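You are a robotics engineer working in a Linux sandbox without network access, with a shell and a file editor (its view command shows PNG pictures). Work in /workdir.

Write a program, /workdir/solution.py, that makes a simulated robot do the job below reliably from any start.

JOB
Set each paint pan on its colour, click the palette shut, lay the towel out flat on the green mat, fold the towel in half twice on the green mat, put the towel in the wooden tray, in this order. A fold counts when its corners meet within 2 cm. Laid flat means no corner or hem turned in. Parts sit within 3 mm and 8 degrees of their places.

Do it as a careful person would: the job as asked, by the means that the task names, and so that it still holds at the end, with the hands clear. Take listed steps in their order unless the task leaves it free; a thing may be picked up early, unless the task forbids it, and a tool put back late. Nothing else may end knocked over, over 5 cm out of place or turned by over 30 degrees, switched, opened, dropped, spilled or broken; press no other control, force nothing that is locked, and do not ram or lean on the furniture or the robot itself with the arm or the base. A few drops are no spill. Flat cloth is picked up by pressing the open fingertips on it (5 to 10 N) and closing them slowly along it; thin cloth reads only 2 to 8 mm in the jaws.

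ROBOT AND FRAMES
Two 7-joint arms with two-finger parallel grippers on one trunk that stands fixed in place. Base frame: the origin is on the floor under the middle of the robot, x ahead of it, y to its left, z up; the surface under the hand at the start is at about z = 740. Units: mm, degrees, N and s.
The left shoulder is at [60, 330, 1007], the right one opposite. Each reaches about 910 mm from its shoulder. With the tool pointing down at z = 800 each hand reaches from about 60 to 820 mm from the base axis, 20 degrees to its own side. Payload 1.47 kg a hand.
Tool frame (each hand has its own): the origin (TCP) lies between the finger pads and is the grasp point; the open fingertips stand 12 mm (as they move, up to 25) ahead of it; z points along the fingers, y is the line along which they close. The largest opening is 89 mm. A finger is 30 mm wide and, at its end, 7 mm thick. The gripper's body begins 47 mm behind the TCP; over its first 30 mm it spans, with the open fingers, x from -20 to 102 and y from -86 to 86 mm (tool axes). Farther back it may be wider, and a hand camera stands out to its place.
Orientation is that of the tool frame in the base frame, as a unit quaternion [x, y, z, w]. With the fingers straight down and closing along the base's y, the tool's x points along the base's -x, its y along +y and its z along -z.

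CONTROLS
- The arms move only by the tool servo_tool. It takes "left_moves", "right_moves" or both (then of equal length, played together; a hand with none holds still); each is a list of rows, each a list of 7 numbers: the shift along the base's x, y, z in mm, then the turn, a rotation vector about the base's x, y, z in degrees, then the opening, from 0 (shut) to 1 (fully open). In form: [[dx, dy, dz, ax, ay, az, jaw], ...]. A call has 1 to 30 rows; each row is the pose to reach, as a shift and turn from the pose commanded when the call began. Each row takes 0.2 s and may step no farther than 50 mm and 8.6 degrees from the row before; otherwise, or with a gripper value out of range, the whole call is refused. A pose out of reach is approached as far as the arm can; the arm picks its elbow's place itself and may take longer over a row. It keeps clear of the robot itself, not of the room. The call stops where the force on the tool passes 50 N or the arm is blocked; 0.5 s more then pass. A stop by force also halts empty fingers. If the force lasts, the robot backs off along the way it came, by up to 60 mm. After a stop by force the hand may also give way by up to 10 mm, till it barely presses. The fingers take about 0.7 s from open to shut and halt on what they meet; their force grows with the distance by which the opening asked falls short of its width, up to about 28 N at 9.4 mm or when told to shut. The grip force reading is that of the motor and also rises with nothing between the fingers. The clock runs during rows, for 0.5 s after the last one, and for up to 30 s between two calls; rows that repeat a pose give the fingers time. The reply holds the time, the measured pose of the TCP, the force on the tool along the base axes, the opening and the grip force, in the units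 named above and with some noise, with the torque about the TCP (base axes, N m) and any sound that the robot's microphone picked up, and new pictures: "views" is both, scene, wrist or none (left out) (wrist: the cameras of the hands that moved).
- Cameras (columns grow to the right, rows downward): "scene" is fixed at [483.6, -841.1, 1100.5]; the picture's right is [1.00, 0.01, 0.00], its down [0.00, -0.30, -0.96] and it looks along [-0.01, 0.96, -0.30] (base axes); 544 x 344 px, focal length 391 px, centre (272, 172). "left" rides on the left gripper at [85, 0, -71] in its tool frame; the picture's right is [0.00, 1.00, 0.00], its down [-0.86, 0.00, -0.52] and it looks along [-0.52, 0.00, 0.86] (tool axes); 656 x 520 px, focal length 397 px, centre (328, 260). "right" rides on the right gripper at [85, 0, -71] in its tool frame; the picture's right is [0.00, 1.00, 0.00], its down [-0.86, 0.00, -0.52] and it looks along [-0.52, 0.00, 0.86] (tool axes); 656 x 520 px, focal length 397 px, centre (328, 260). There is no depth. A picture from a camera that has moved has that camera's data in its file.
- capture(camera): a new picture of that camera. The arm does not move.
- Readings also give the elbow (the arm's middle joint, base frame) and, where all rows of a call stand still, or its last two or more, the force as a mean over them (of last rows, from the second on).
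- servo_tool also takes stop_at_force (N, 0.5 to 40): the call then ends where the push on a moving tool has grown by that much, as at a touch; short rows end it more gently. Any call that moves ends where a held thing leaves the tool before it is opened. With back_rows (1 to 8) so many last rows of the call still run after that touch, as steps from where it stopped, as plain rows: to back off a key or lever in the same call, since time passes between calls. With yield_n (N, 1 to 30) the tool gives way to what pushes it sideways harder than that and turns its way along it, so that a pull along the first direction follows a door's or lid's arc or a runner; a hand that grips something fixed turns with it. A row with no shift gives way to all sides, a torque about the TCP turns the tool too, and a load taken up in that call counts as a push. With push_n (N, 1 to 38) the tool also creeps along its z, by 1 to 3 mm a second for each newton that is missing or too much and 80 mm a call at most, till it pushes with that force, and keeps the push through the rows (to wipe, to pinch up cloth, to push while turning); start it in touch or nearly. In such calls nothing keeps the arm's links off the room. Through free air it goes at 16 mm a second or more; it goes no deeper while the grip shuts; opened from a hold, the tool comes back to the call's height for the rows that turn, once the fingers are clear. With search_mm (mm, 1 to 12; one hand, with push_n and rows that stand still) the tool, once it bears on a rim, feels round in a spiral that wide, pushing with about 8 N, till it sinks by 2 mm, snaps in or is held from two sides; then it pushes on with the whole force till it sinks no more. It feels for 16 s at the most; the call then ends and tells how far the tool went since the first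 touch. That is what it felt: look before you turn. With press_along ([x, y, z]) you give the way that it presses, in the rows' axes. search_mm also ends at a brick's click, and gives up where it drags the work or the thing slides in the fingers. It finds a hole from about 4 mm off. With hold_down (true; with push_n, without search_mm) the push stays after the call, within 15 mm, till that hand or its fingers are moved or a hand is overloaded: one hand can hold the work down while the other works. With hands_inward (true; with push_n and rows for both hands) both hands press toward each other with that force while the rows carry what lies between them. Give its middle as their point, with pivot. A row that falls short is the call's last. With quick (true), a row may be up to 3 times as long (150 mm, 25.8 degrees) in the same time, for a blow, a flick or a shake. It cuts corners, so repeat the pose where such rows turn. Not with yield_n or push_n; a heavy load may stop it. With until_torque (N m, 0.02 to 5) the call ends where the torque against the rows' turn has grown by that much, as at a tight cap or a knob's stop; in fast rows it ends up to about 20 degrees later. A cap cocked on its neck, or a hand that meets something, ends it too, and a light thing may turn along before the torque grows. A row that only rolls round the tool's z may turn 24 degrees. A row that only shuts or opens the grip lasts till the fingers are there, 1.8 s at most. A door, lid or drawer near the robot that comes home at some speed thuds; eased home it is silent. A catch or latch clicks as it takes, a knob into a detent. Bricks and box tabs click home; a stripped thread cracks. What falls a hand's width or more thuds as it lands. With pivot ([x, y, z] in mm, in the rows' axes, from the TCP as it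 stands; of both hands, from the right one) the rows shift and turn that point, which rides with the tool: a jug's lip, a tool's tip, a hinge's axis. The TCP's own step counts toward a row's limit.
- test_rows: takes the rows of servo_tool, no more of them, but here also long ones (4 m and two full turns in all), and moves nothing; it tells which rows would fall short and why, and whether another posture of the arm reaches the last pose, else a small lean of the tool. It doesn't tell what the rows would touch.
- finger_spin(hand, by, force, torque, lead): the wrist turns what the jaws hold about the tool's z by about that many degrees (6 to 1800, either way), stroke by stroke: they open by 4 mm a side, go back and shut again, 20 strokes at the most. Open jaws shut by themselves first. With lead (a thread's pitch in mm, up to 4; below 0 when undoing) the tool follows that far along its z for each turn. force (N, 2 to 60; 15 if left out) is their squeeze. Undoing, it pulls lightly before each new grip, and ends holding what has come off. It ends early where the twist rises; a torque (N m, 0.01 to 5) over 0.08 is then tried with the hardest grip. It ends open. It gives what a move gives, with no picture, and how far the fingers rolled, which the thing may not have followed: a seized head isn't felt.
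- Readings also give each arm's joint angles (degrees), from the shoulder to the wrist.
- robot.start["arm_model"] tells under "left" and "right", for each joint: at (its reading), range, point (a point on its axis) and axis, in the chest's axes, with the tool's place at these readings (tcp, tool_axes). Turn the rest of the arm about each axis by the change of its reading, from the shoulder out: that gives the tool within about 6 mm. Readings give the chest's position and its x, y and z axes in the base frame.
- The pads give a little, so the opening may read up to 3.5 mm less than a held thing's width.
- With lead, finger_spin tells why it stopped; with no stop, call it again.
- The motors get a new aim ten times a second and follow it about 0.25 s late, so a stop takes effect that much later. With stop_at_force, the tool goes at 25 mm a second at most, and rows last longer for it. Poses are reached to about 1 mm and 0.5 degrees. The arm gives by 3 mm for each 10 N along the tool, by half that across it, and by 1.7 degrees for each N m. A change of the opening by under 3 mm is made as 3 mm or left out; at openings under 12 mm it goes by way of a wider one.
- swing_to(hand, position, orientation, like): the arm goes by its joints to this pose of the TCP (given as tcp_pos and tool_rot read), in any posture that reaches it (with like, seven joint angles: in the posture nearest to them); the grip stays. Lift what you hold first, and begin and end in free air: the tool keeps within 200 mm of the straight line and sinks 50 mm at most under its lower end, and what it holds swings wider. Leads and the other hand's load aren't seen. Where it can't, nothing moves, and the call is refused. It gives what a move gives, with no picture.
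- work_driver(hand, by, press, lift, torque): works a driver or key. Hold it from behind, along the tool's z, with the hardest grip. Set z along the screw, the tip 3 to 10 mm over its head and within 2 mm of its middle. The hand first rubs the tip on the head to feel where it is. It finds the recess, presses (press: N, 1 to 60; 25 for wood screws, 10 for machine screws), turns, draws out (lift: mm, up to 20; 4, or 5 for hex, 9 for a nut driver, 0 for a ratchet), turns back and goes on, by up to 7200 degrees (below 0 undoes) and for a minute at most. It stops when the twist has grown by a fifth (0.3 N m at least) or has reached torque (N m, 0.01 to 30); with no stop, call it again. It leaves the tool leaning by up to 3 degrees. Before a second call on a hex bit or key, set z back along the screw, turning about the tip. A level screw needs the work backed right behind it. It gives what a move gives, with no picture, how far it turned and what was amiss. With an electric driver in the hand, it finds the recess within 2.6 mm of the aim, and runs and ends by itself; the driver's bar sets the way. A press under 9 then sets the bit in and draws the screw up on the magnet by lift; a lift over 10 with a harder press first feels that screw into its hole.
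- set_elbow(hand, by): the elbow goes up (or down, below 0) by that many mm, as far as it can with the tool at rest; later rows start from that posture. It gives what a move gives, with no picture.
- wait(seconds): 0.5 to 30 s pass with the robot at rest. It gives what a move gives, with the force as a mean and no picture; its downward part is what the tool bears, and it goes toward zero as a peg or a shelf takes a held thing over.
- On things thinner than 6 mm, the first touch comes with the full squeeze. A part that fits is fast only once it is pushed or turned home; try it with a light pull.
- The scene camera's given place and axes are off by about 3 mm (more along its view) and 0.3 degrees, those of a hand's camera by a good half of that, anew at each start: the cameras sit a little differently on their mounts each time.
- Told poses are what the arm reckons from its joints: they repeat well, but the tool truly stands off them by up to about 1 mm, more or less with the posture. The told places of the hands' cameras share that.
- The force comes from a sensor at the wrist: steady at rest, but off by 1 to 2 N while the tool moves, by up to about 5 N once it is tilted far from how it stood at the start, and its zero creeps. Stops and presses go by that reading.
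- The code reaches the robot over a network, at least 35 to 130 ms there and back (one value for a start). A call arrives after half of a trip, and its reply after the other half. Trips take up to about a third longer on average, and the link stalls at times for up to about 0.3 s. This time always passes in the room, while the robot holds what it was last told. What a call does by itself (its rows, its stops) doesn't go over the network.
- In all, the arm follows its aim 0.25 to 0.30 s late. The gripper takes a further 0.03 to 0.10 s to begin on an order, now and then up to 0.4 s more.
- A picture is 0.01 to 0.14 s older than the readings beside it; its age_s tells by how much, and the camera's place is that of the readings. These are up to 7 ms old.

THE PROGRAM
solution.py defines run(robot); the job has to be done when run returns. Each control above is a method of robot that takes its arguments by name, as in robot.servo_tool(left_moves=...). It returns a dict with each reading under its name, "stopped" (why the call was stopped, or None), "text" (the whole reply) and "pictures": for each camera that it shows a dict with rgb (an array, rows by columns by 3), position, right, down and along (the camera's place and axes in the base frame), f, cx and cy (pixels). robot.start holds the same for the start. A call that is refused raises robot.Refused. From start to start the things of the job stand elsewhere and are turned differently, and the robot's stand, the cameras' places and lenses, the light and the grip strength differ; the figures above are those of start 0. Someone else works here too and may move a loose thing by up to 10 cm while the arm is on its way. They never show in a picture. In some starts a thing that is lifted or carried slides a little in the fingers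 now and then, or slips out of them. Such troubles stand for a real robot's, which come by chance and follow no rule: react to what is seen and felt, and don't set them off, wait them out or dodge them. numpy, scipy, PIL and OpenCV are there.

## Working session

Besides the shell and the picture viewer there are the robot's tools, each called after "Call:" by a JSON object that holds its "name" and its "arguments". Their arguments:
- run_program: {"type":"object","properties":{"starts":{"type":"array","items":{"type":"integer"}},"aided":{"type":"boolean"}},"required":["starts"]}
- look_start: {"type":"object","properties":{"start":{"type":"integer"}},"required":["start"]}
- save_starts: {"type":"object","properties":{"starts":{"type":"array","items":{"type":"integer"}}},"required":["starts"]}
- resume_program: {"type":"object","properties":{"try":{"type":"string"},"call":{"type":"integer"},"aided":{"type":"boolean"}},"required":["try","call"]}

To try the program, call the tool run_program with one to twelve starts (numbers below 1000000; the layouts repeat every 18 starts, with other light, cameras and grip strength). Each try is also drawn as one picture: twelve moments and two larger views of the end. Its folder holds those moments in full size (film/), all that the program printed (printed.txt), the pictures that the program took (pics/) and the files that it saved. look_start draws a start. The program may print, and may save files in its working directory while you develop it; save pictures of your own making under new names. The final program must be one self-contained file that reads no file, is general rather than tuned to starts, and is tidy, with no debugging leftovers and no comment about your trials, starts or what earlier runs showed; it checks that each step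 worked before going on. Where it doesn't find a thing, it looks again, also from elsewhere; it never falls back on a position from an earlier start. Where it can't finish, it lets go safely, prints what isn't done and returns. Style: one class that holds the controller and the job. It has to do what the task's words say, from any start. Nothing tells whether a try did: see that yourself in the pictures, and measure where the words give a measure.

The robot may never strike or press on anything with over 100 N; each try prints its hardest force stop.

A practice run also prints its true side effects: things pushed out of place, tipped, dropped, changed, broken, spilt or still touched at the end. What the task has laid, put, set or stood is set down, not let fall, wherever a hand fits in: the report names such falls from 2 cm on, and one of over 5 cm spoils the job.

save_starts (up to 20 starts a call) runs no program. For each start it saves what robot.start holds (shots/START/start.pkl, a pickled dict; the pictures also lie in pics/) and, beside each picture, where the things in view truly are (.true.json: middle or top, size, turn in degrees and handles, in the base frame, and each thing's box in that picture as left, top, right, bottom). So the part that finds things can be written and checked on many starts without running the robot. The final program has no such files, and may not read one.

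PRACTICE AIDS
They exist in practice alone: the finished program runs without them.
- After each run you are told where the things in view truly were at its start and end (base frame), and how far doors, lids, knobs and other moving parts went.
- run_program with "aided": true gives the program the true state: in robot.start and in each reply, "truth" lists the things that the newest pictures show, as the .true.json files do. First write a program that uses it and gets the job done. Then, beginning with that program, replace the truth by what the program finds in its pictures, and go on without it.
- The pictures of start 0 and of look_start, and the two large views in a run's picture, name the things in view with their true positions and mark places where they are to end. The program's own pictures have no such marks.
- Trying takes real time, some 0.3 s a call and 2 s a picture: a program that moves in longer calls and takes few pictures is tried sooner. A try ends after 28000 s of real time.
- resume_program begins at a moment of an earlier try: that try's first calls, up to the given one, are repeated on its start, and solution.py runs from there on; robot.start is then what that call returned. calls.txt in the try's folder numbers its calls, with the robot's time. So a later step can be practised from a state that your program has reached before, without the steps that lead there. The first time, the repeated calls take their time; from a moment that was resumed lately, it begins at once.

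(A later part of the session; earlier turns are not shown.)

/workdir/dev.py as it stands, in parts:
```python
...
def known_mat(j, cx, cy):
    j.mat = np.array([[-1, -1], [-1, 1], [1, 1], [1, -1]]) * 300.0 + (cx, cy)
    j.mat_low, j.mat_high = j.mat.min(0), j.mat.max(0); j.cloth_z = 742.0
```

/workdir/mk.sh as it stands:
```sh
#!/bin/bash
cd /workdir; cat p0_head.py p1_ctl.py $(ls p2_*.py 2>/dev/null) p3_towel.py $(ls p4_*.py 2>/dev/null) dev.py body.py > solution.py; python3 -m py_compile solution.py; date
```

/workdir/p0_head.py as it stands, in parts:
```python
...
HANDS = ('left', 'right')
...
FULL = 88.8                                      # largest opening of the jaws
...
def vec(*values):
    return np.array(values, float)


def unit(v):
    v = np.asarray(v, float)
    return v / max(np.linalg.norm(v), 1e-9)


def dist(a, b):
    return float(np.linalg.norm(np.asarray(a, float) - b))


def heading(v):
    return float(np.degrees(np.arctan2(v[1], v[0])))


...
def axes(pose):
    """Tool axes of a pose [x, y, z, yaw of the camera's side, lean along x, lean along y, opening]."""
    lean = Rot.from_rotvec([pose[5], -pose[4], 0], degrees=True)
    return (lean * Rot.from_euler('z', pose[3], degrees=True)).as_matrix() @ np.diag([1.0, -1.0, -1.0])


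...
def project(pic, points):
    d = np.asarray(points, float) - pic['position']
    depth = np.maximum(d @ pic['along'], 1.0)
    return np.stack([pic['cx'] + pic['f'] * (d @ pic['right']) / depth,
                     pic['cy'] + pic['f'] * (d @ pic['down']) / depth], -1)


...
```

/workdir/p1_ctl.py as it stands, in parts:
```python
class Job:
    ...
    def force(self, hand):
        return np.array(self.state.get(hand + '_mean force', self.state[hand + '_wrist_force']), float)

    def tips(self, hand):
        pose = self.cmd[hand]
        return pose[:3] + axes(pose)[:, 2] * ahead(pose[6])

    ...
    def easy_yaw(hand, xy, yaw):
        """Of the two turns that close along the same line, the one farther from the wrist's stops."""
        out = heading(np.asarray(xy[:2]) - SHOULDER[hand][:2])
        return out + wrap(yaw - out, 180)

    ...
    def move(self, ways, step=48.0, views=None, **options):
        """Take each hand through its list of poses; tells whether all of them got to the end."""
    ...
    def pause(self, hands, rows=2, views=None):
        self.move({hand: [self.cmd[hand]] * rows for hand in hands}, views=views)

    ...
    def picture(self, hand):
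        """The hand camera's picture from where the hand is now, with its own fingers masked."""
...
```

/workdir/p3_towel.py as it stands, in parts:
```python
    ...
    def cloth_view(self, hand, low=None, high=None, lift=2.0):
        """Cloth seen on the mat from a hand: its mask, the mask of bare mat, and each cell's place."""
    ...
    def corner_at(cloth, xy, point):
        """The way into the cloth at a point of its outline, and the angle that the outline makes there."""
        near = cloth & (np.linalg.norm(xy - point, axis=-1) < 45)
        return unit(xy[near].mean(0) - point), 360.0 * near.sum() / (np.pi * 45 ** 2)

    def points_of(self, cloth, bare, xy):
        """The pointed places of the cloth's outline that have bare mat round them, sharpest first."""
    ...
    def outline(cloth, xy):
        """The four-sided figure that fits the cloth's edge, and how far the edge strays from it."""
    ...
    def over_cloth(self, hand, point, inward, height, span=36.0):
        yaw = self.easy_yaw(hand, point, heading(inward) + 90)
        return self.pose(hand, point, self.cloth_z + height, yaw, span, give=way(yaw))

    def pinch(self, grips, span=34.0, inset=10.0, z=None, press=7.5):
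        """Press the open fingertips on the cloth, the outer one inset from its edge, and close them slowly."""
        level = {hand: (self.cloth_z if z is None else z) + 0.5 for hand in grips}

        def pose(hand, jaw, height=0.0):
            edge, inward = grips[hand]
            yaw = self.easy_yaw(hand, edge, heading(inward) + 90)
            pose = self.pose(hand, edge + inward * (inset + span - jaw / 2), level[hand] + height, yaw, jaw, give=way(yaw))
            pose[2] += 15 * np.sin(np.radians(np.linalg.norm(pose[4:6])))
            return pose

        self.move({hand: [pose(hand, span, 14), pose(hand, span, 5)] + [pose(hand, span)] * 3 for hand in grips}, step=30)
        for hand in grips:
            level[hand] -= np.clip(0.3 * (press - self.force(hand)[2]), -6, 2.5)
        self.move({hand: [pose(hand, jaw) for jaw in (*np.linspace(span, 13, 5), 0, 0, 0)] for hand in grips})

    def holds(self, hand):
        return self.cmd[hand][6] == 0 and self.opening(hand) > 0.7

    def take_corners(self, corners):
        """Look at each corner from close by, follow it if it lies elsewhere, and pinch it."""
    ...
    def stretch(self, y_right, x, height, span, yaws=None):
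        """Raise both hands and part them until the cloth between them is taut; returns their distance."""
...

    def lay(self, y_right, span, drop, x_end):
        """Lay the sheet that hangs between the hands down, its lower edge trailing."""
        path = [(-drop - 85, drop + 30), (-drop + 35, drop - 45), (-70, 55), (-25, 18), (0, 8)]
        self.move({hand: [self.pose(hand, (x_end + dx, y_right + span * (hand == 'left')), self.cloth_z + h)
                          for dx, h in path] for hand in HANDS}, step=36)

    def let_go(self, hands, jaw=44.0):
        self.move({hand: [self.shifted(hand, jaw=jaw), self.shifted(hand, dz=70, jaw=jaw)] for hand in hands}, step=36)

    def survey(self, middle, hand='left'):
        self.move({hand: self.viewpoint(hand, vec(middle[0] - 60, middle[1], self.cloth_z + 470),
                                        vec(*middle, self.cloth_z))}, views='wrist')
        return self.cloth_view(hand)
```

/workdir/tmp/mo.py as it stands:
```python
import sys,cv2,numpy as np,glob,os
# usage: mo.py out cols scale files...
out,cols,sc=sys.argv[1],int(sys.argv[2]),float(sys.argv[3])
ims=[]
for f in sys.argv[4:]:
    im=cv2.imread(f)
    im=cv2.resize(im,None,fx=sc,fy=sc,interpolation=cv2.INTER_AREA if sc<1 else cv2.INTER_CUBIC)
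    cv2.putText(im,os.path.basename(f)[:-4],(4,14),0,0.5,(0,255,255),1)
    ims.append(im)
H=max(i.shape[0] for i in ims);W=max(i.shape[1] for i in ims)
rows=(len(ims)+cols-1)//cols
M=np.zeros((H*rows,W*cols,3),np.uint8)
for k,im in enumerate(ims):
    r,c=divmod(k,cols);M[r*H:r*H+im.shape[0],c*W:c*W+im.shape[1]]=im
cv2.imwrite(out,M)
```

Call:
{"name": "resume_program", "arguments": {"try": "007_start0", "call": 28}}

```text
start 0: the program ran to its end; ended at 113 s after 62 calls; force stops 0; side effects: none; picture: runs/010_start0/film.png
truly, at the start (base frame, mm): pocket palette middle [465.0, -110.0, 745.0], turned -90.0 degrees; paint pan middle [521.0, -86.0, 747.0], turned -2.0 degrees; paint pan middle [461.0, -230.0, 747.0], turned 122.0 degrees; paint pan middle [640.0, -126.0, 747.0], turned -105.0 degrees; paint pan middle [531.0, -196.0, 747.0], turned -78.0 degrees; paint pan middle [614.0, -45.0, 747.0], turned 100.0 degrees; paint pan middle [585.0, -139.0, 747.0], turned -96.0 degrees; paint pan middle [679.0, -187.0, 747.0], turned -143.0 degrees; palette lid middle [585.0, -259.0, 750.0], turned -178.0 degrees; towel middle [754.0, -119.0, 758.0], its own corners [[761.0, -69.0, 754.0], [821.0, -216.0, 741.0], [757.0, -147.0, 772.0], [662.0, -9.0, 741.0]], 26% lying open; green mat top [490.0, 305.0, 742.0], turned 90.0 degrees; cloth tray top [318.0, -150.0, 745.0], turned -90.0 degrees; wooden tray middle [318.0, -150.0, 752.0], turned -90.0 degrees
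truly, at the end (base frame, mm): pocket palette middle [465.0, -110.0, 745.0], turned -90.0 degrees; paint pan middle [521.0, -86.0, 747.0], turned -2.0 degrees; paint pan middle [461.0, -230.0, 747.0], turned 122.0 degrees; paint pan middle [640.0, -126.0, 747.0], turned -105.0 degrees; paint pan middle [531.0, -196.0, 747.0], turned -78.0 degrees; paint pan middle [613.0, -43.0, 747.0], turned 99.0 degrees; paint pan middle [585.0, -139.0, 747.0], turned -96.0 degrees; paint pan middle [679.0, -187.0, 747.0], turned -143.0 degrees; palette lid middle [585.0, -259.0, 750.0], turned -178.0 degrees; towel middle [564.0, 257.0, 747.0], its own corners [[436.0, 174.0, 743.0], [637.0, 469.0, 743.0], [432.0, 357.0, 743.0], [613.0, 33.0, 748.0]], 55% lying open; green mat top [490.0, 305.0, 742.0], turned 90.0 degrees; cloth tray top [318.0, -150.0, 745.0], turned -90.0 degrees; fabric stamp middle [242.0, 665.0, 766.0], turned -76.0 degrees; wooden tray middle [318.0, -150.0, 752.0], turned -90.0 degrees; folded t-shirt middle [510.0, 762.0, 771.0], turned -89.0 degrees; fabric stamp middle [242.0, 730.0, 766.0], turned -83.0 degrees
.6] g23.1
[8 servo t=77.0 +1.0 real 3] l 454.7 338.1 784.2 79.6 0.2 -0 0 F[-0.2, 0.2, -0.2] g22.6
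[9 servo t=78.7 +1.7 real 3] l 430.5 343.2 773 79.4 0.2 -0 44 F[0.1, 0.0, 0.1] g0.1
[10 servo t=79.9 +1.2 real 2] l 420.8 344.9 836.1 79.4 0.1 -0.1 36 F[0.1, 0.2, -0.1] g0.0
trial 50 10 [420. 345.]
[11 servo t=82.1 +2.2 real 5] l 456.2 339 765.9 79.4 -0.2 0 50.4 F[-0.4, 0.8, 4.0] g1.0
[12 servo t=83.7 +1.6 real 7] l 461.8 337.8 767.4 79.9 -0.1 0.1 37.6 F[-1.8, -0.5, 6.6] g1.4
[13 servo t=84.9 +1.2 real 5] l 468.4 336.7 768.4 79.8 0 0.3 25.6 F[-2.1, 0.0, 8.0] g0.9
[14 servo t=86.0 +1.1 real 6] l 474.2 336 768.4 79.8 0.1 -0.1 12.4 F[-2.3, 0.1, 8.3] g1.4
[15 servo t=87.2 +1.2 real 5] l 480.5 334.8 767.9 79.8 0.2 -0 3.6 F[-2.0, 0.5, 7.5] g3.3
[16 servo t=88.7 +1.5 real 6] l 478.8 334.4 784.7 79.8 0.2 -0 2.4 F[0.0, -0.2, 0.0] g27.9
[17 servo t=90.4 +1.7 real 6] l 454.8 339.7 773.1 79.8 0 0 44.4 F[0.0, 0.0, -0.2] g0.1
[18 servo t=91.6 +1.2 real 3] l 429.7 343.3 836.4 79.8 0.2 -0 36 F[-0.2, -0.1, -0.1] g0.1
trial 36 -6 [435. 335.]
[19 servo t=93.6 +2.0 real 5] l 447.8 332.8 767.5 79.7 0 0 36 F[-0.0, 0.0, 3.6] g0.3
[20 servo t=94.7 +1.1 real 4] l 452.5 332.8 768.1 79.8 0.1 0.1 26 F[-2.1, 0.2, 8.2] g0.7
[21 servo t=95.9 +1.2 real 4] l 456.5 331.5 768.2 79.8 0.2 0.3 18.4 F[-1.5, 0.5, 6.3] g0.1
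[22 servo t=97.1 +1.2 real 5] l 459.7 330.9 768 79.8 0.3 0.2 11.6 F[-1.9, 0.9, 8.2] g0.2
[23 servo t=98.3 +1.2 real 5] l 466.1 330 767.7 79.8 0.2 0.1 3.2 F[-2.3, -0.2, 8.4] g7.0
[24 servo t=99.3 +1.0 real 4] l 464.5 329.9 784.8 79.8 0.1 0.1 2.8 F[-0.2, 0.0, 0.1] g6.4
[25 servo t=100.5 +1.2 real 4] l 440.3 334.8 772.6 79.8 0.1 0.1 44 F[0.0, 0.0, -0.1] g0.1
[26 servo t=101.7 +1.2 real 3] l 444.9 333.2 836 79.8 -0.2 0 35.6 F[-0.2, 0.2, 0.0] g0.0
trial 50 -6 [418. 352.]
[27 servo t=103.9 +2.2 real 5] l 437.7 348.5 765.7 79.8 0.2 0.1 49.6 F[-0.4, 0.5, 2.7] g0.1
[28 servo t=104.9 +1.0 real 4] l 445.7 347.5 766.7 79.7 0.7 0 35.6 F[0.0, -1.2, 6.5] g0.7
[29 servo t=106.2 +1.3 real 4] l 450.7 346.9 767.5 79.6 0.6 0.2 23.2 F[0.2, 0.3, 5.5] g0.2
[30 servo t=107.5 +1.3 real 4] l 456.6 346.2 767.6 79.7 0.3 -0 10.8 F[-0.9, 0.1, 5.6] g0.6
[31 servo t=108.6 +1.1 real 4] l 462.5 345 767.7 79.7 0.3 0.1 2.8 F[-2.1, 0.5, 8.0] g6.4
[32 servo t=109.6 +1.0 real 3] l 461.5 344.2 784.4 79.7 0.2 -0 2.8 F[0.1, -0.1, 0.0] g6.3
[33 servo t=111.3 +1.7 real 4] l 436.9 349.2 772.9 79.8 0.1 0.1 43.6 F[0.4, 0.1, -0.2] g0.0
[34 servo t=112.5 +1.2 real 2] l 428.4 350.8 836.6 79.9 0.1 -0.1 36.4 F[0.2, 0.1, -0.1] g0.0
```

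```bash
cd /workdir; R=$(ls -dt runs/* | head -1); python3 tmp/mo.py tmp/a.png 7 1.3 $R/s_*.png
```

```text
(no output)
```

View /workdir/tmp/a.png

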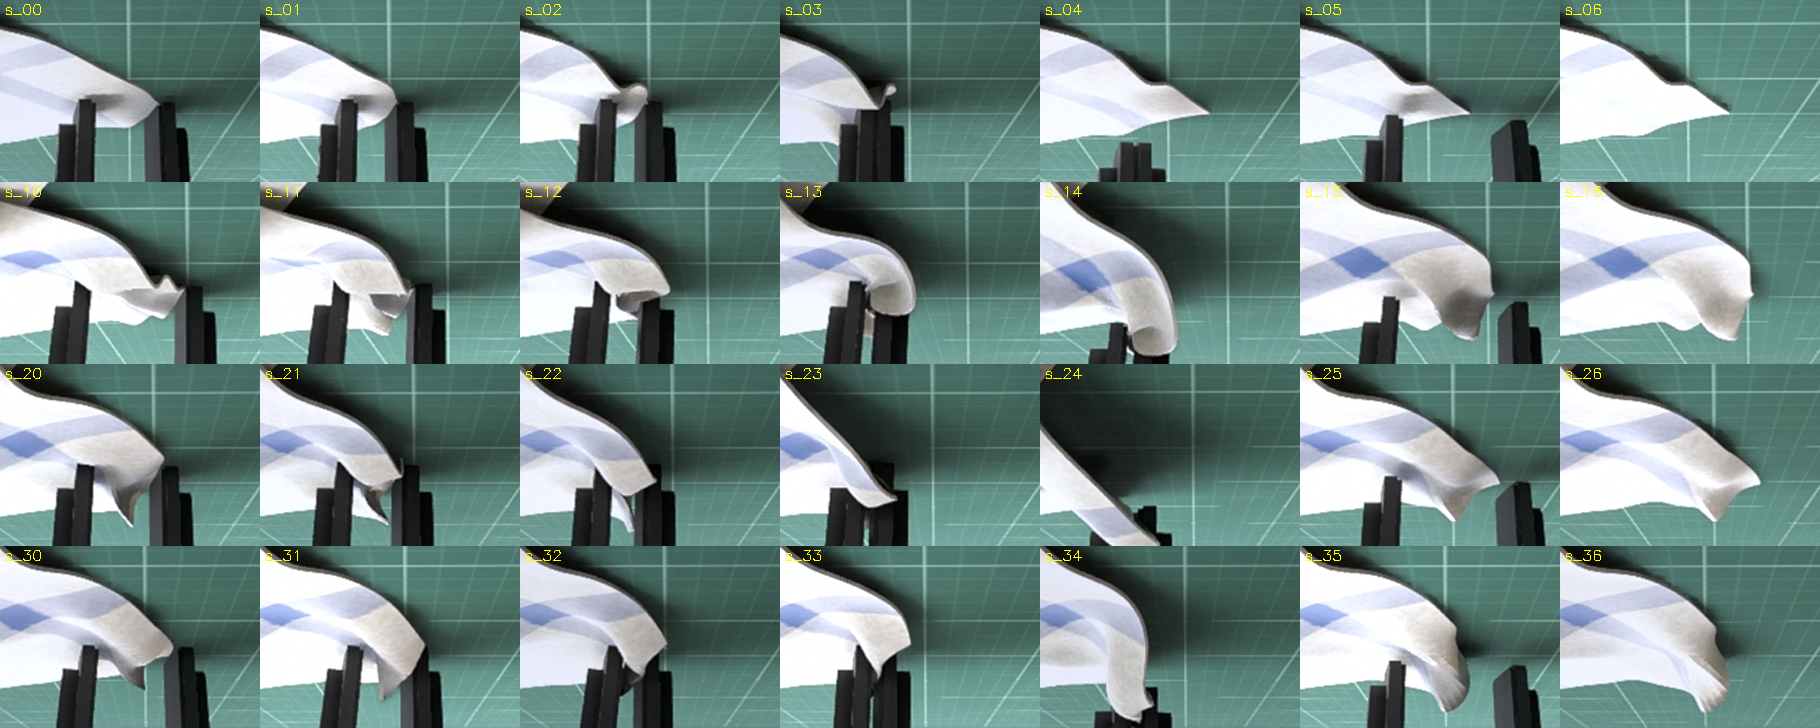

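```bash
cd /workdir && cat > body.py <<'E'
def snap(j, tag, target):
    pic = j.picture('right')
    u, v = project(pic, target).astype(int)
    im = cv2.copyMakeBorder(pic['rgb'][:, :, ::-1].copy(), 200, 200, 200, 200, 0)
    cv2.imwrite(f's_{tag}.png', im[v + 110:v + 290, u + 80:u + 340][::-1, ::-1])
def run(robot):
    j = Job(robot)
    known_mat(j, 490, 305)
    j.let_go(['right'])
    P = vec(412, 346); inw = unit([0.98, -0.18])
    j.move({'right': j.pose('right', (440, 215), 765, -90, FULL, (0, 35)), 'left': j.over_cloth('left', P + 10 * inw, inw, 70)}, views='wrist')
    for n, (span, inset) in enumerate([(50, 25), (42, 25), (42, 18), (50, 32)]):
        cloth, bare, xy = j.cloth_view('left', P - 70, P + 70)
        near = cloth & (np.linalg.norm(xy - P, axis=-1) < 50)
        P = xy[near][np.argmin(xy[near] @ inw)]
        print('trial', span, inset, P, j.corner_at(cloth, xy, P))
        yaw = j.easy_yaw('left', P, heading(inw) + 90)
        lev = 742.0
        ps = lambda jaw, h=0, d=0: j.pose('left', P + inw * (inset + span - jaw / 2 + d), lev + h, yaw, jaw)
        T = vec(*(P + inw * (inset + span - 15)), 760)
        j.move({'left': [ps(span, 14), ps(span, 5)] + [ps(span)] * 3}, step=30)
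        lev -= 0.3 * (8 - j.force('left')[2])
        j.move({'left': [ps(jaw) for jaw in (*np.linspace(span, 13, 5), 0, 0, 0)]}); snap(j, f'{n}0', T)
        j.move({'left': ps(0, 45)}); snap(j, f'{n}1', T)
        j.move({'left': [ps(0, 30, -15), ps(0, 15, -8), ps(0, 5, 0), ps(0, 1, 0)]}, step=12); snap(j, f'{n}2', T)
        j.move({'left': [ps(jaw, 0.8) for jaw in np.linspace(13, span, 5)]}); snap(j, f'{n}3', T)
        j.move({'left': [ps(span, 20), j.over_cloth('left', P + 10 * inw, inw, 70)]}, views='wrist'); snap(j, f'{n}4', T)
E
./mk.sh
```

```text
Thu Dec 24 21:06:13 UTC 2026
```

Call:
{"name": "resume_program", "arguments": {"try": "007_start0", "call": 28}}

```text
start 0: the program ran to its end; ended at 114 s after 46 calls; force stops 0; side effects: none; picture: runs/011_start0/film.png
truly, at the start (base frame, mm): pocket palette middle [465.0, -110.0, 745.0], turned -90.0 degrees; paint pan middle [521.0, -86.0, 747.0], turned -2.0 degrees; paint pan middle [461.0, -230.0, 747.0], turned 122.0 degrees; paint pan middle [640.0, -126.0, 747.0], turned -105.0 degrees; paint pan middle [531.0, -196.0, 747.0], turned -78.0 degrees; paint pan middle [614.0, -45.0, 747.0], turned 100.0 degrees; paint pan middle [585.0, -139.0, 747.0], turned -96.0 degrees; paint pan middle [679.0, -187.0, 747.0], turned -143.0 degrees; palette lid middle [585.0, -259.0, 750.0], turned -178.0 degrees; towel middle [754.0, -119.0, 758.0], its own corners [[761.0, -69.0, 754.0], [821.0, -216.0, 741.0], [757.0, -147.0, 772.0], [662.0, -9.0, 741.0]], 26% lying open; green mat top [490.0, 305.0, 742.0], turned 90.0 degrees; cloth tray top [318.0, -150.0, 745.0], turned -90.0 degrees; wooden tray middle [318.0, -150.0, 752.0], turned -90.0 degrees
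truly, at the end (base frame, mm): pocket palette middle [465.0, -110.0, 745.0], turned -90.0 degrees; paint pan middle [521.0, -86.0, 747.0], turned -2.0 degrees; paint pan middle [461.0, -230.0, 747.0], turned 122.0 degrees; paint pan middle [640.0, -126.0, 747.0], turned -105.0 degrees; paint pan middle [531.0, -196.0, 747.0], turned -78.0 degrees; paint pan middle [613.0, -43.0, 747.0], turned 99.0 degrees; paint pan middle [585.0, -139.0, 747.0], turned -96.0 degrees; paint pan middle [679.0, -187.0, 747.0], turned -143.0 degrees; palette lid middle [585.0, -259.0, 750.0], turned -178.0 degrees; towel middle [562.0, 257.0, 747.0], its own corners [[436.0, 174.0, 743.0], [620.0, 460.0, 743.0], [421.0, 366.0, 745.0], [600.0, 34.0, 747.0]], 54% lying open; green mat top [490.0, 305.0, 742.0], turned 90.0 degrees; cloth tray top [318.0, -150.0, 745.0], turned -90.0 degrees; fabric stamp middle [242.0, 665.0, 766.0], turned -76.0 degrees; wooden tray middle [318.0, -150.0, 752.0], turned -90.0 degrees; folded t-shirt middle [510.0, 762.0, 771.0], turned -89.0 degrees; fabric stamp middle [242.0, 730.0, 766.0], turned -83.0 degrees
ial 50 25 [411. 346.] (array([ 0.98529384, -0.17086851]), np.float64(94.10654946198115))
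[3 servo t=71.0 +2.1 real 4] l 461.4 337.1 766.1 79.4 -0.2 -0.1 50.4 F[-0.9, 0.0, 3.6] g1.1
[4 servo t=73.3 +2.3 real 6] l 486.3 332.9 767.9 79.7 0.1 -0.1 2.4 F[-1.9, 0.4, 7.8] g5.1
[5 servo t=74.2 +0.9 real 4] l 484.8 332.9 809 79.7 0.1 -0.2 2 F[0.2, 0.1, -0.3] g4.1
[6 servo t=76.5 +2.3 real 10] l 485.9 333.3 768.4 79.7 0.1 -0.2 2 F[-1.3, -0.6, 6.0] g4.1
[7 servo t=78.3 +1.8 real 9] l 462.3 337.6 765.9 79.7 0.4 0 50 F[0.9, 0.0, 2.8] g0.3
[8 servo t=79.6 +1.3 real 6] l 421.3 344.2 836 79.7 0.1 0.1 35.6 F[0.0, -0.1, 0.0] g0.1
trial 42 25 [403. 342.] (array([ 0.99598586, -0.08951076]), np.float64(98.18091600513367))
[9 servo t=82.4 +2.8 real 7] l 450 333.7 767.2 79.7 0 0.2 42 F[-0.5, -0.0, 5.1] g0.3
[10 servo t=84.6 +2.2 real 11] l 470.6 330.4 767.9 79.7 0.1 0.1 2 F[-2.1, 0.2, 8.1] g27.3
[11 servo t=85.6 +1.0 real 5] l 469.8 330.8 809.8 79.8 0.1 0.1 2 F[0.0, 0.0, 0.0] g28.1
[12 servo t=87.8 +2.2 real 10] l 470.6 330.7 768 79.7 0.2 0.1 2 F[-0.9, 0.4, 3.6] g27.6
[13 servo t=89.6 +1.8 real 7] l 450.5 334.4 767.3 79.7 0.3 -0 42 F[1.3, -0.4, 4.1] g0.1
[14 servo t=91.2 +1.6 real 6] l 413 340.9 836.5 79.7 0.1 0.1 36 F[-0.3, -0.5, 0.0] g0.0
trial 42 18 [415. 347.] (array([ 0.96997661, -0.24319823]), np.float64(90.59806716093314))
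[15 servo t=93.4 +2.2 real 6] l 454.8 340.9 767.4 79.8 0.1 0.1 42.4 F[-0.4, 0.2, 5.4] g0.7
[16 servo t=95.6 +2.2 real 12] l 475.5 337.1 768.5 79.8 0.2 0.1 3.6 F[-1.8, 0.9, 8.3] g4.2
[17 servo t=97.2 +1.6 real 7] l 474.4 336.4 810.8 79.8 0.1 -0.2 2 F[0.1, 0.0, -0.1] g27.6
[18 servo t=99.4 +2.2 real 9] l 475.5 336.6 768.7 79.9 0.2 0.1 2 F[-0.8, 0.6, 4.5] g28.1
[19 servo t=101.2 +1.8 real 6] l 456.3 340.7 767.6 79.9 0.5 0.1 42.4 F[0.9, -0.4, 3.8] g1.3
[20 servo t=102.8 +1.6 real 4] l 425 345.6 836.2 79.8 0.1 0.1 35.6 F[0.1, -0.1, 0.0] g0.1
trial 50 32 [422. 350.] (array([ 0.95430571, -0.29883209]), np.float64(97.84138545987095))
[21 servo t=105.0 +2.2 real 4] l 479.4 339.7 765.9 79.8 -0.2 0 50 F[-0.7, -0.7, 4.7] g0.7
[22 servo t=107.2 +2.2 real 9] l 504 335.7 768 79.7 0.2 0.1 2.8 F[-1.8, 0.5, 7.5] g6.4
[23 servo t=108.4 +1.2 real 4] l 503.5 335.7 810 79.7 0.3 -0 2.8 F[0.2, 0.1, 0.0] g5.5
[24 servo t=110.6 +2.2 real 8] l 504.5 335.9 768.2 79.6 0.2 0.1 2.8 F[-1.4, 0.2, 5.3] g5.9
[25 servo t=112.4 +1.8 real 8] l 479.2 340.4 765.9 79.6 0.3 0.1 50 F[1.0, -0.1, 2.7] g0.1
[26 servo t=114.2 +1.8 real 4] l 432.7 348.7 835.9 79.6 -0 -0.2 35.6 F[0.0, 0.0, -0.1] g0.0
```

```bash
cd /workdir; R=$(ls -dt runs/* | head -1); head -12 $R/printed.txt | cut -c1-150; python3 tmp/mo.py tmp/a.png 5 1.2 $R/s_*.png
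```

```text
[1 servo t=66.1 +1.9 real 4] r 599.7 43.2 844.6 -31.3 0 -0 44 F[-0.2, -0.1, 0.3] g0.0
[2 servo t=68.9 +2.8 real 5] l 422.7 344.3 836.5 79.4 0.1 -0.1 36 F[0.0, -0.1, 0.2] g0.0 r 441 207.7 775.2 -90.2 0.1 34.9 88.4 F[0.0, -0.3, 0.7] g0.1
trial 50 25 [411. 346.] (array([ 0.98529384, -0.17086851]), np.float64(94.10654946198115))
[3 servo t=71.0 +2.1 real 4] l 461.4 337.1 766.1 79.4 -0.2 -0.1 50.4 F[-0.9, 0.0, 3.6] g1.1
[4 servo t=73.3 +2.3 real 6] l 486.3 332.9 767.9 79.7 0.1 -0.1 2.4 F[-1.9, 0.4, 7.8] g5.1
[5 servo t=74.2 +0.9 real 4] l 484.8 332.9 809 79.7 0.1 -0.2 2 F[0.2, 0.1, -0.3] g4.1
[6 servo t=76.5 +2.3 real 10] l 485.9 333.3 768.4 79.7 0.1 -0.2 2 F[-1.3, -0.6, 6.0] g4.1
[7 servo t=78.3 +1.8 real 9] l 462.3 337.6 765.9 79.7 0.4 0 50 F[0.9, 0.0, 2.8] g0.3
[8 servo t=79.6 +1.3 real 6] l 421.3 344.2 836 79.7 0.1 0.1 35.6 F[0.0, -0.1, 0.0] g0.1
trial 42 25 [403. 342.] (array([ 0.99598586, -0.08951076]), np.float64(98.18091600513367))
[9 servo t=82.4 +2.8 real 7] l 450 333.7 767.2 79.7 0 0.2 42 F[-0.5, -0.0, 5.1] g0.3
[10 servo t=84.6 +2.2 real 11] l 470.6 330.4 767.9 79.7 0.1 0.1 2 F[-2.1, 0.2, 8.1] g27.3
```

View /workdir/tmp/a.png

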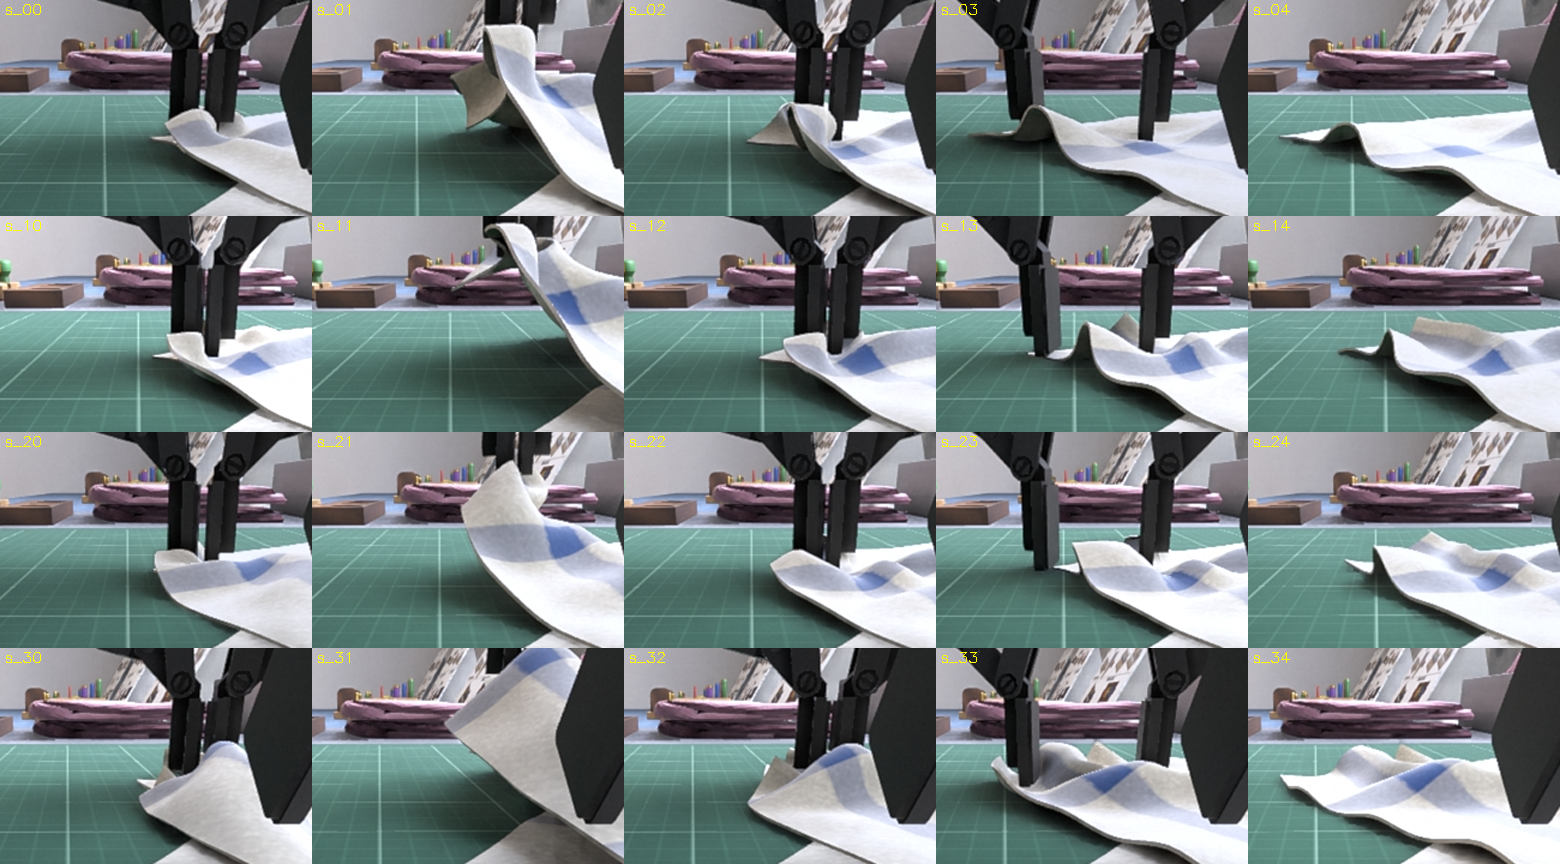

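```bash
cd /workdir && python3 - <<'E'
s=open('p3_towel.py').read()
s=s.replace("def pinch(self, grips, span=34.0, inset=10.0, z=None, press=7.5):","def pinch(self, grips, span=44.0, inset=18.0, z=None, press=8.0):")
a=s.index("    def lay("); b=s.index("    def let_go(")
s=s[:a]+'''    def lay(self, y_right, span, drop, x_end, sign=1):
        """Lay the sheet that hangs between the hands down, its lower edge trailing."""
        path = [(-drop - 85, drop + 30), (-drop + 35, drop - 45), (-70, 55), (-15, 25), (0, 4)]
        self.move({hand: [self.pose(hand, (x_end + sign * dx, y_right + span * (hand == 'left')), self.cloth_z + h)
                          for dx, h in path] for hand in HANDS}, step=36)

'''+s[b:]
open('p3_towel.py','w').write(s)
E
cat > body.py <<'E'
def run(robot):
    j = Job(robot)
    A = j.tips('right')[:2]
    known_mat(j, *((490, 305) if A[1] < 100 else (490, 405)))
    cloth, bare, xy = j.cloth_view('left')
    pts = j.points_of(cloth, bare, xy)
    D = max((p for p in pts if p[0][0] < A[0] - 100), key=lambda p: dist(p[0], A))
    if not j.take_corners({'left': D[:2]}): return
    yr = max(j.mat_low[1] + 75, 0)
    j.move({'left': j.pose('left', D[0] + (60, 0), 900), 'right': j.pose('right', (600, yr), 900)})
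    span = j.stretch(yr, 690, 320, 280, {'left': 45, 'right': -45})
    j.pause(HANDS, 1, 'both')
    j.lay(yr, span, 275, 335, -1)
    j.let_go(HANDS)
    j.move({'right': j.pose('right', (450, -200), 950)})
    cloth, bare, xy = j.survey((470, yr + 160))
    print(j.outline(cloth, xy))
E
./mk.sh
```

```text
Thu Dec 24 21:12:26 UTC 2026
```

Call:
{"name": "resume_program", "arguments": {"try": "007_start0", "call": 28, "aided": true}}

```text
start 0: the program ran to its end; ended at 92 s after 14 calls; force stops 0; side effects: none; picture: runs/012_start0/film.png
truly, at the start (base frame, mm): pocket palette middle [465.0, -110.0, 745.0], turned -90.0 degrees; paint pan middle [521.0, -86.0, 747.0], turned -2.0 degrees; paint pan middle [461.0, -230.0, 747.0], turned 122.0 degrees; paint pan middle [640.0, -126.0, 747.0], turned -105.0 degrees; paint pan middle [531.0, -196.0, 747.0], turned -78.0 degrees; paint pan middle [614.0, -45.0, 747.0], turned 100.0 degrees; paint pan middle [585.0, -139.0, 747.0], turned -96.0 degrees; paint pan middle [679.0, -187.0, 747.0], turned -143.0 degrees; palette lid middle [585.0, -259.0, 750.0], turned -178.0 degrees; towel middle [754.0, -119.0, 758.0], its own corners [[761.0, -69.0, 754.0], [821.0, -216.0, 741.0], [757.0, -147.0, 772.0], [662.0, -9.0, 741.0]], 26% lying open; green mat top [490.0, 305.0, 742.0], turned 90.0 degrees; cloth tray top [318.0, -150.0, 745.0], turned -90.0 degrees; wooden tray middle [318.0, -150.0, 752.0], turned -90.0 degrees
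truly, at the end (base frame, mm): pocket palette middle [465.0, -110.0, 745.0], turned -90.0 degrees; paint pan middle [521.0, -86.0, 747.0], turned -2.0 degrees; paint pan middle [461.0, -230.0, 747.0], turned 122.0 degrees; paint pan middle [640.0, -126.0, 747.0], turned -105.0 degrees; paint pan middle [531.0, -196.0, 747.0], turned -78.0 degrees; paint pan middle [613.0, -43.0, 747.0], turned 99.0 degrees; paint pan middle [585.0, -139.0, 747.0], turned -96.0 degrees; paint pan middle [679.0, -187.0, 747.0], turned -143.0 degrees; palette lid middle [585.0, -259.0, 750.0], turned -178.0 degrees; towel middle [451.0, 271.0, 744.0], its own corners [[603.0, 84.0, 747.0], [559.0, 465.0, 743.0], [370.0, 445.0, 743.0], [322.0, 76.0, 748.0]], 92% lying open; green mat top [490.0, 305.0, 742.0], turned 90.0 degrees; cloth tray top [318.0, -150.0, 745.0], turned -90.0 degrees; wooden tray middle [318.0, -150.0, 752.0], turned -90.0 degrees
[1 servo t=67.3 +3.1 real 12] l 422.3 343.8 836.3 79.7 -0 -0.2 36 F[-0.2, -0.8, 0.5] g0.1
    TOWEL [[436, 175, 743], [638, 469, 743], [412, 347, 745], [604, 40, 755]] 0.54 767.0
corner left [412. 346.] [411. 346.] (array([ 0.98295138, -0.18386565]), np.float64(95.12514109776927))
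[2 servo t=69.4 +2.1 real 8] l 451.2 339.3 767 79.4 -0.1 -0.1 44.4 F[0.0, 0.2, 2.4] g0.6
[3 servo t=71.6 +2.2 real 11] l 473.7 334.8 767.8 79.3 0.2 0.1 2 F[-0.8, 0.4, 6.9] g27.6
[4 servo t=73.2 +1.6 real 9] l 472 346.6 924 79.3 0 0 2 F[0.2, -0.1, -0.1] g27.7 r 600.6 80.5 924.3 -31.3 0 -0 2.8 F[0.1, -0.4, 0.3] g9.1
[5 servo t=75.4 +2.2 real 13] l 689.7 360.7 1086.1 45.2 3.1 0 2 F[0.2, 0.4, 0.6] g27.9 r 682.8 74.5 1083.9 -45 20.4 13.2 2.8 F[0.4, -0.1, 0.5] g9.3
stretch 280 -0.24
[6 servo t=76.7 +1.3 real 6] l 689.3 378.1 1086.2 45.3 3 0.2 2 F[-0.2, 0.1, -0.3] g27.6 r 682.5 74.9 1083.8 -45 20.4 13.2 2.8 F[0.0, 0.0, 0.1] g9.4
stretch 298 -0.009999999999999998
[7 servo t=77.9 +1.2 real 5] l 689.4 396 1086.2 45.3 3 0.2 2 F[-0.1, 0.1, -0.1] g27.9 r 682.5 74.9 1083.8 -45 20.4 13.2 2.8 F[-0.0, 0.1, 0.0] g8.6
stretch 316 0.010000000000000002
[8 servo t=79.2 +1.3 real 5] l 689.4 414.1 1086.3 45.2 3.2 0.4 2 F[-0.1, -0.4, -0.2] g28.2 r 682.4 75.3 1083.7 -45 20.4 13.2 2.8 F[-0.0, 0.5, -0.0] g9.3
stretch 334 0.435
[9 servo t=80.4 +1.2 real 6] l 688.6 423 1086 45.1 3.8 0.2 2 F[0.1, -2.5, -0.1] g28.4 r 682 76.1 1083.7 -44.7 20.4 13.3 2.8 F[0.3, 2.6, -0.2] g9.4
stretch 344 2.5149999999999997
[10 servo t=81.3 +0.9 real 7] l 688.5 422.9 1086.1 45.1 3.8 0.2 2 F[-0.0, -2.8, 0.0] g28.1 r 682.1 76.1 1083.8 -44.7 20.4 13.3 2.8 F[0.3, 2.7, -0.1] g8.7
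    TOWEL [[733, 97, 811], [686, 463, 841], [709, 445, 1037], [692, 76, 1067]] 0.16 1071.0
[11 servo t=85.0 +3.7 real 22] l 335.1 423.8 770.3 45.2 0.2 -0.2 2 F[0.5, -3.4, 1.2] g28.1 r 335.6 81.1 770.9 -45 0.3 0.1 2.8 F[0.4, 3.4, 0.3] g9.2
[12 servo t=86.7 +1.7 real 6] l 335.2 424.4 840.6 45 0.3 -0 43.6 F[-0.2, 0.3, -0.5] g0.0 r 335 79.3 840.1 -45 0.3 0 44 F[0.1, -0.1, -0.1] g0.1
[13 servo t=89.5 +2.8 real 3] r 450.3 -199.2 973.2 -45 0.1 0.1 44 F[0.0, -0.1, 0.0] g0.1
[14 servo t=91.5 +2.0 real 3] l 369 240.2 1110 -0.1 28.2 0.1 88.4 F[-1.0, -0.1, -0.8] g0.1
    TOWEL [[603, 84, 747], [559, 465, 743], [370, 445, 743], [322, 76, 748]] 0.92 759.0
(array([[307.99945068,  64.49994659],
       [606.3805542 ,  86.87854004],
       [586.66033936, 479.48706055],
       [308.00442505, 458.41189575]]), np.float64(31.947180069769605))
```

```bash
cd /workdir; R=$(ls -dt runs/* | head -1); python3 tmp/mo.py tmp/a.png 2 0.9 $(ls $R/pics/*scene.png | tail -1) $(ls $R/pics/*left.png | tail -1)
```

```text
(no output)
```

View /workdir/tmp/a.png

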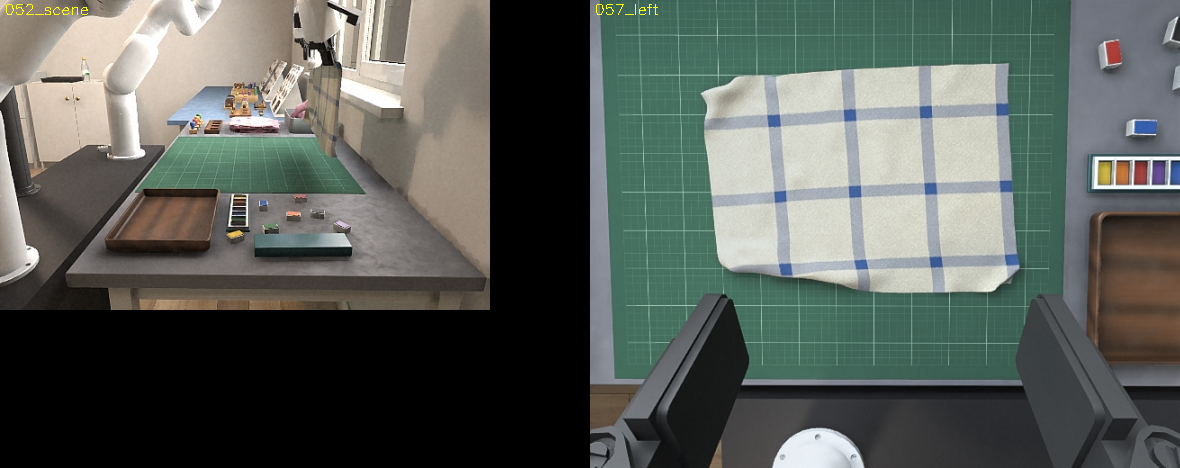

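```bash
cd /workdir && python3 - <<'E'
s=open('p3_towel.py').read()
s=s.replace('''    def holds(self''','''    def slide(self, strokes, press=4.0, z=None):
        """Press the shut fingertips on the cloth and draw it along, from the first point of a stroke to the second."""
        level = {hand: (self.cloth_z if z is None else z) + 1.0 for hand in strokes}
        yaws = {hand: self.easy_yaw(hand, a, heading(b - a) + 90) for hand, (a, b) in strokes.items()}
        leans = {hand: max((self.pose(hand, p, self.cloth_z, yaws[hand], 0)[4:6] for p in stroke), key=np.linalg.norm)
                 for hand, stroke in strokes.items()}

        def pose(hand, end, height=0.0):
            pose = self.pose(hand, strokes[hand][end], level[hand] + height, yaws[hand], 0, leans[hand])
            pose[2] += abs(axes(pose)[2, :2]) @ (15, 7)
            return pose

        self.move({hand: pose(hand, 0, 45) for hand in strokes})
        self.move({hand: [pose(hand, 0, 14), pose(hand, 0, 5)] + [pose(hand, 0)] * 3 for hand in strokes}, step=30)
        for hand in strokes:
            level[hand] -= np.clip(0.3 * (press - self.force(hand)[2]), -6, 2.5)
        self.move({hand: [pose(hand, 0), pose(hand, 1), pose(hand, 1), pose(hand, 1, 45)] for hand in strokes},
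                  step=[14, 14, 14, 30])

    def holds(self''')
open('p3_towel.py','w').write(s)
E
cat > body.py <<'E'
def run(robot):
    j = Job(robot)
    known_mat(j, 490, 305)
    j.slide({'right': (vec(588, 104), vec(698, 99)), 'left': (vec(572, 440), vec(690, 448))})
    j.move({'right': j.pose('right', (450, -200), 950)})
    cloth, bare, xy = j.survey((540, 280))
    print(j.outline(cloth, xy))
E
./mk.sh
```

```text
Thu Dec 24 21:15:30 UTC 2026
```

Call:
{"name": "resume_program", "arguments": {"try": "012_start0", "call": 42, "aided": true}}

```text
start 0: the program ran to its end; ended at 107 s after 5 calls; force stops 0; side effects: none; picture: runs/013_start0/film.png
truly, at the start (base frame, mm): pocket palette middle [465.0, -110.0, 745.0], turned -90.0 degrees; paint pan middle [521.0, -86.0, 747.0], turned -2.0 degrees; paint pan middle [461.0, -230.0, 747.0], turned 122.0 degrees; paint pan middle [640.0, -126.0, 747.0], turned -105.0 degrees; paint pan middle [531.0, -196.0, 747.0], turned -78.0 degrees; paint pan middle [614.0, -45.0, 747.0], turned 100.0 degrees; paint pan middle [585.0, -139.0, 747.0], turned -96.0 degrees; paint pan middle [679.0, -187.0, 747.0], turned -143.0 degrees; palette lid middle [585.0, -259.0, 750.0], turned -178.0 degrees; towel middle [754.0, -119.0, 758.0], its own corners [[761.0, -69.0, 754.0], [821.0, -216.0, 741.0], [757.0, -147.0, 772.0], [662.0, -9.0, 741.0]], 26% lying open; green mat top [490.0, 305.0, 742.0], turned 90.0 degrees; cloth tray top [318.0, -150.0, 745.0], turned -90.0 degrees; wooden tray middle [318.0, -150.0, 752.0], turned -90.0 degrees
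truly, at the end (base frame, mm): pocket palette middle [465.0, -110.0, 745.0], turned -90.0 degrees; paint pan middle [521.0, -86.0, 747.0], turned -2.0 degrees; paint pan middle [461.0, -230.0, 747.0], turned 122.0 degrees; paint pan middle [640.0, -126.0, 747.0], turned -105.0 degrees; paint pan middle [531.0, -196.0, 747.0], turned -78.0 degrees; paint pan middle [613.0, -43.0, 747.0], turned 99.0 degrees; paint pan middle [585.0, -139.0, 747.0], turned -96.0 degrees; paint pan middle [679.0, -187.0, 747.0], turned -143.0 degrees; palette lid middle [585.0, -259.0, 750.0], turned -178.0 degrees; towel middle [558.0, 277.0, 743.0], its own corners [[711.0, 84.0, 747.0], [677.0, 466.0, 743.0], [409.0, 464.0, 743.0], [425.0, 83.0, 750.0]], 99% lying open; green mat top [490.0, 305.0, 742.0], turned 90.0 degrees; cloth tray top [318.0, -150.0, 745.0], turned -90.0 degrees; wooden tray middle [318.0, -150.0, 752.0], turned -90.0 degrees
[1 servo t=96.4 +4.9 real 5] l 572.1 440 811.4 93.9 0.2 0 0 F[0.0, 0.0, -0.1] g19.8 r 583.1 100.1 814.8 87.2 11 7.5 0 F[-0.1, 0.1, 0.1] g22.3
[2 servo t=98.3 +1.9 real 4] l 572.6 440.1 767.6 93.9 0.3 0 0 F[-0.6, 0.1, 2.6] g20.2 r 583.1 100.4 770.4 87.2 11 7.5 0 F[-0.1, 0.1, 0.2] g22.3
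[3 servo t=101.5 +3.2 real 13] l 690.4 447.9 811.4 93.9 0.3 0 0 F[0.1, 0.2, -0.2] g19.8 r 692.3 94.9 813.8 87.3 11.8 7.8 0 F[0.1, 0.1, 0.0] g22.4
[4 servo t=104.0 +2.5 real 3] r 449.2 -200.4 973.4 87.6 0.6 0.4 0 F[-0.5, 0.0, 0.0] g22.6
[5 servo t=107.4 +3.4 real 5] l 438.7 279.9 1109.1 0 28.5 -0.2 88.4 F[-0.3, -0.2, -0.4] g0.0
    TOWEL [[711, 84, 747], [677, 466, 743], [409, 464, 743], [425, 83, 750]] 0.99 752.0
(array([[415.57974243,  74.08422852],
       [710.80303955,  85.50051117],
       [698.75042725, 483.23620605],
       [404.13250732, 467.12475586]]), np.float64(16.429783382875165))
```

```bash
cd /workdir; R=$(ls -dt runs/* | head -1); python3 tmp/mo.py tmp/a.png 2 1 $(ls $R/pics/*left.png | tail -1)
```

```text
(no output)
```

View /workdir/tmp/a.png

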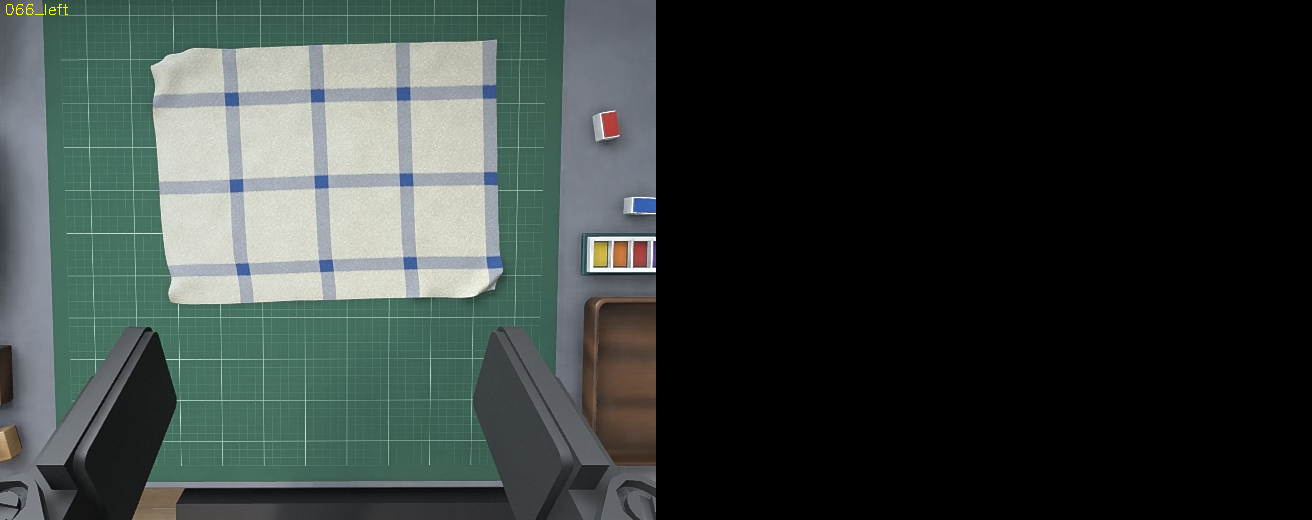

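```bash
cd /workdir && cat > body.py <<'E'
def snap(j, hand, tag, target, r=110):
    pic = j.picture(hand)
    u, v = project(pic, target).astype(int)
    im = cv2.copyMakeBorder(pic['rgb'][:, :, ::-1].copy(), 200, 200, 200, 200, 0)
    cv2.imwrite(f's_{tag}.png', im[v + 200 - r:v + 200 + r, u + 200 - r:u + 200 + r])
def run(robot):
    j = Job(robot)
    known_mat(j, 490, 305)
    mid = vec(558, 277)
    for k, P in enumerate([vec(425, 83), vec(409, 464), vec(685, 470)]):
        inw = unit(np.sign(mid - P))
        T = vec(*(P + 15 * inw), 745)
        yaw = j.easy_yaw('left', P, heading(inw) + 90)
        j.move({'left': j.over_cloth('left', P + 15 * inw, inw, 35, 70)}, views='wrist'); snap(j, 'left', f'{k}0', T)
        j.slide({'left': (P + 20 * inw, P - 25 * inw)}, press=2.5)
        j.move({'left': j.over_cloth('left', P + 15 * inw, inw, 35, 70)}, views='wrist'); snap(j, 'left', f'{k}1', T)
    cloth, bare, xy = j.survey((540, 280))
    print(j.outline(cloth, xy))
E
./mk.sh
```

```text
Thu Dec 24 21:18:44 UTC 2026
```

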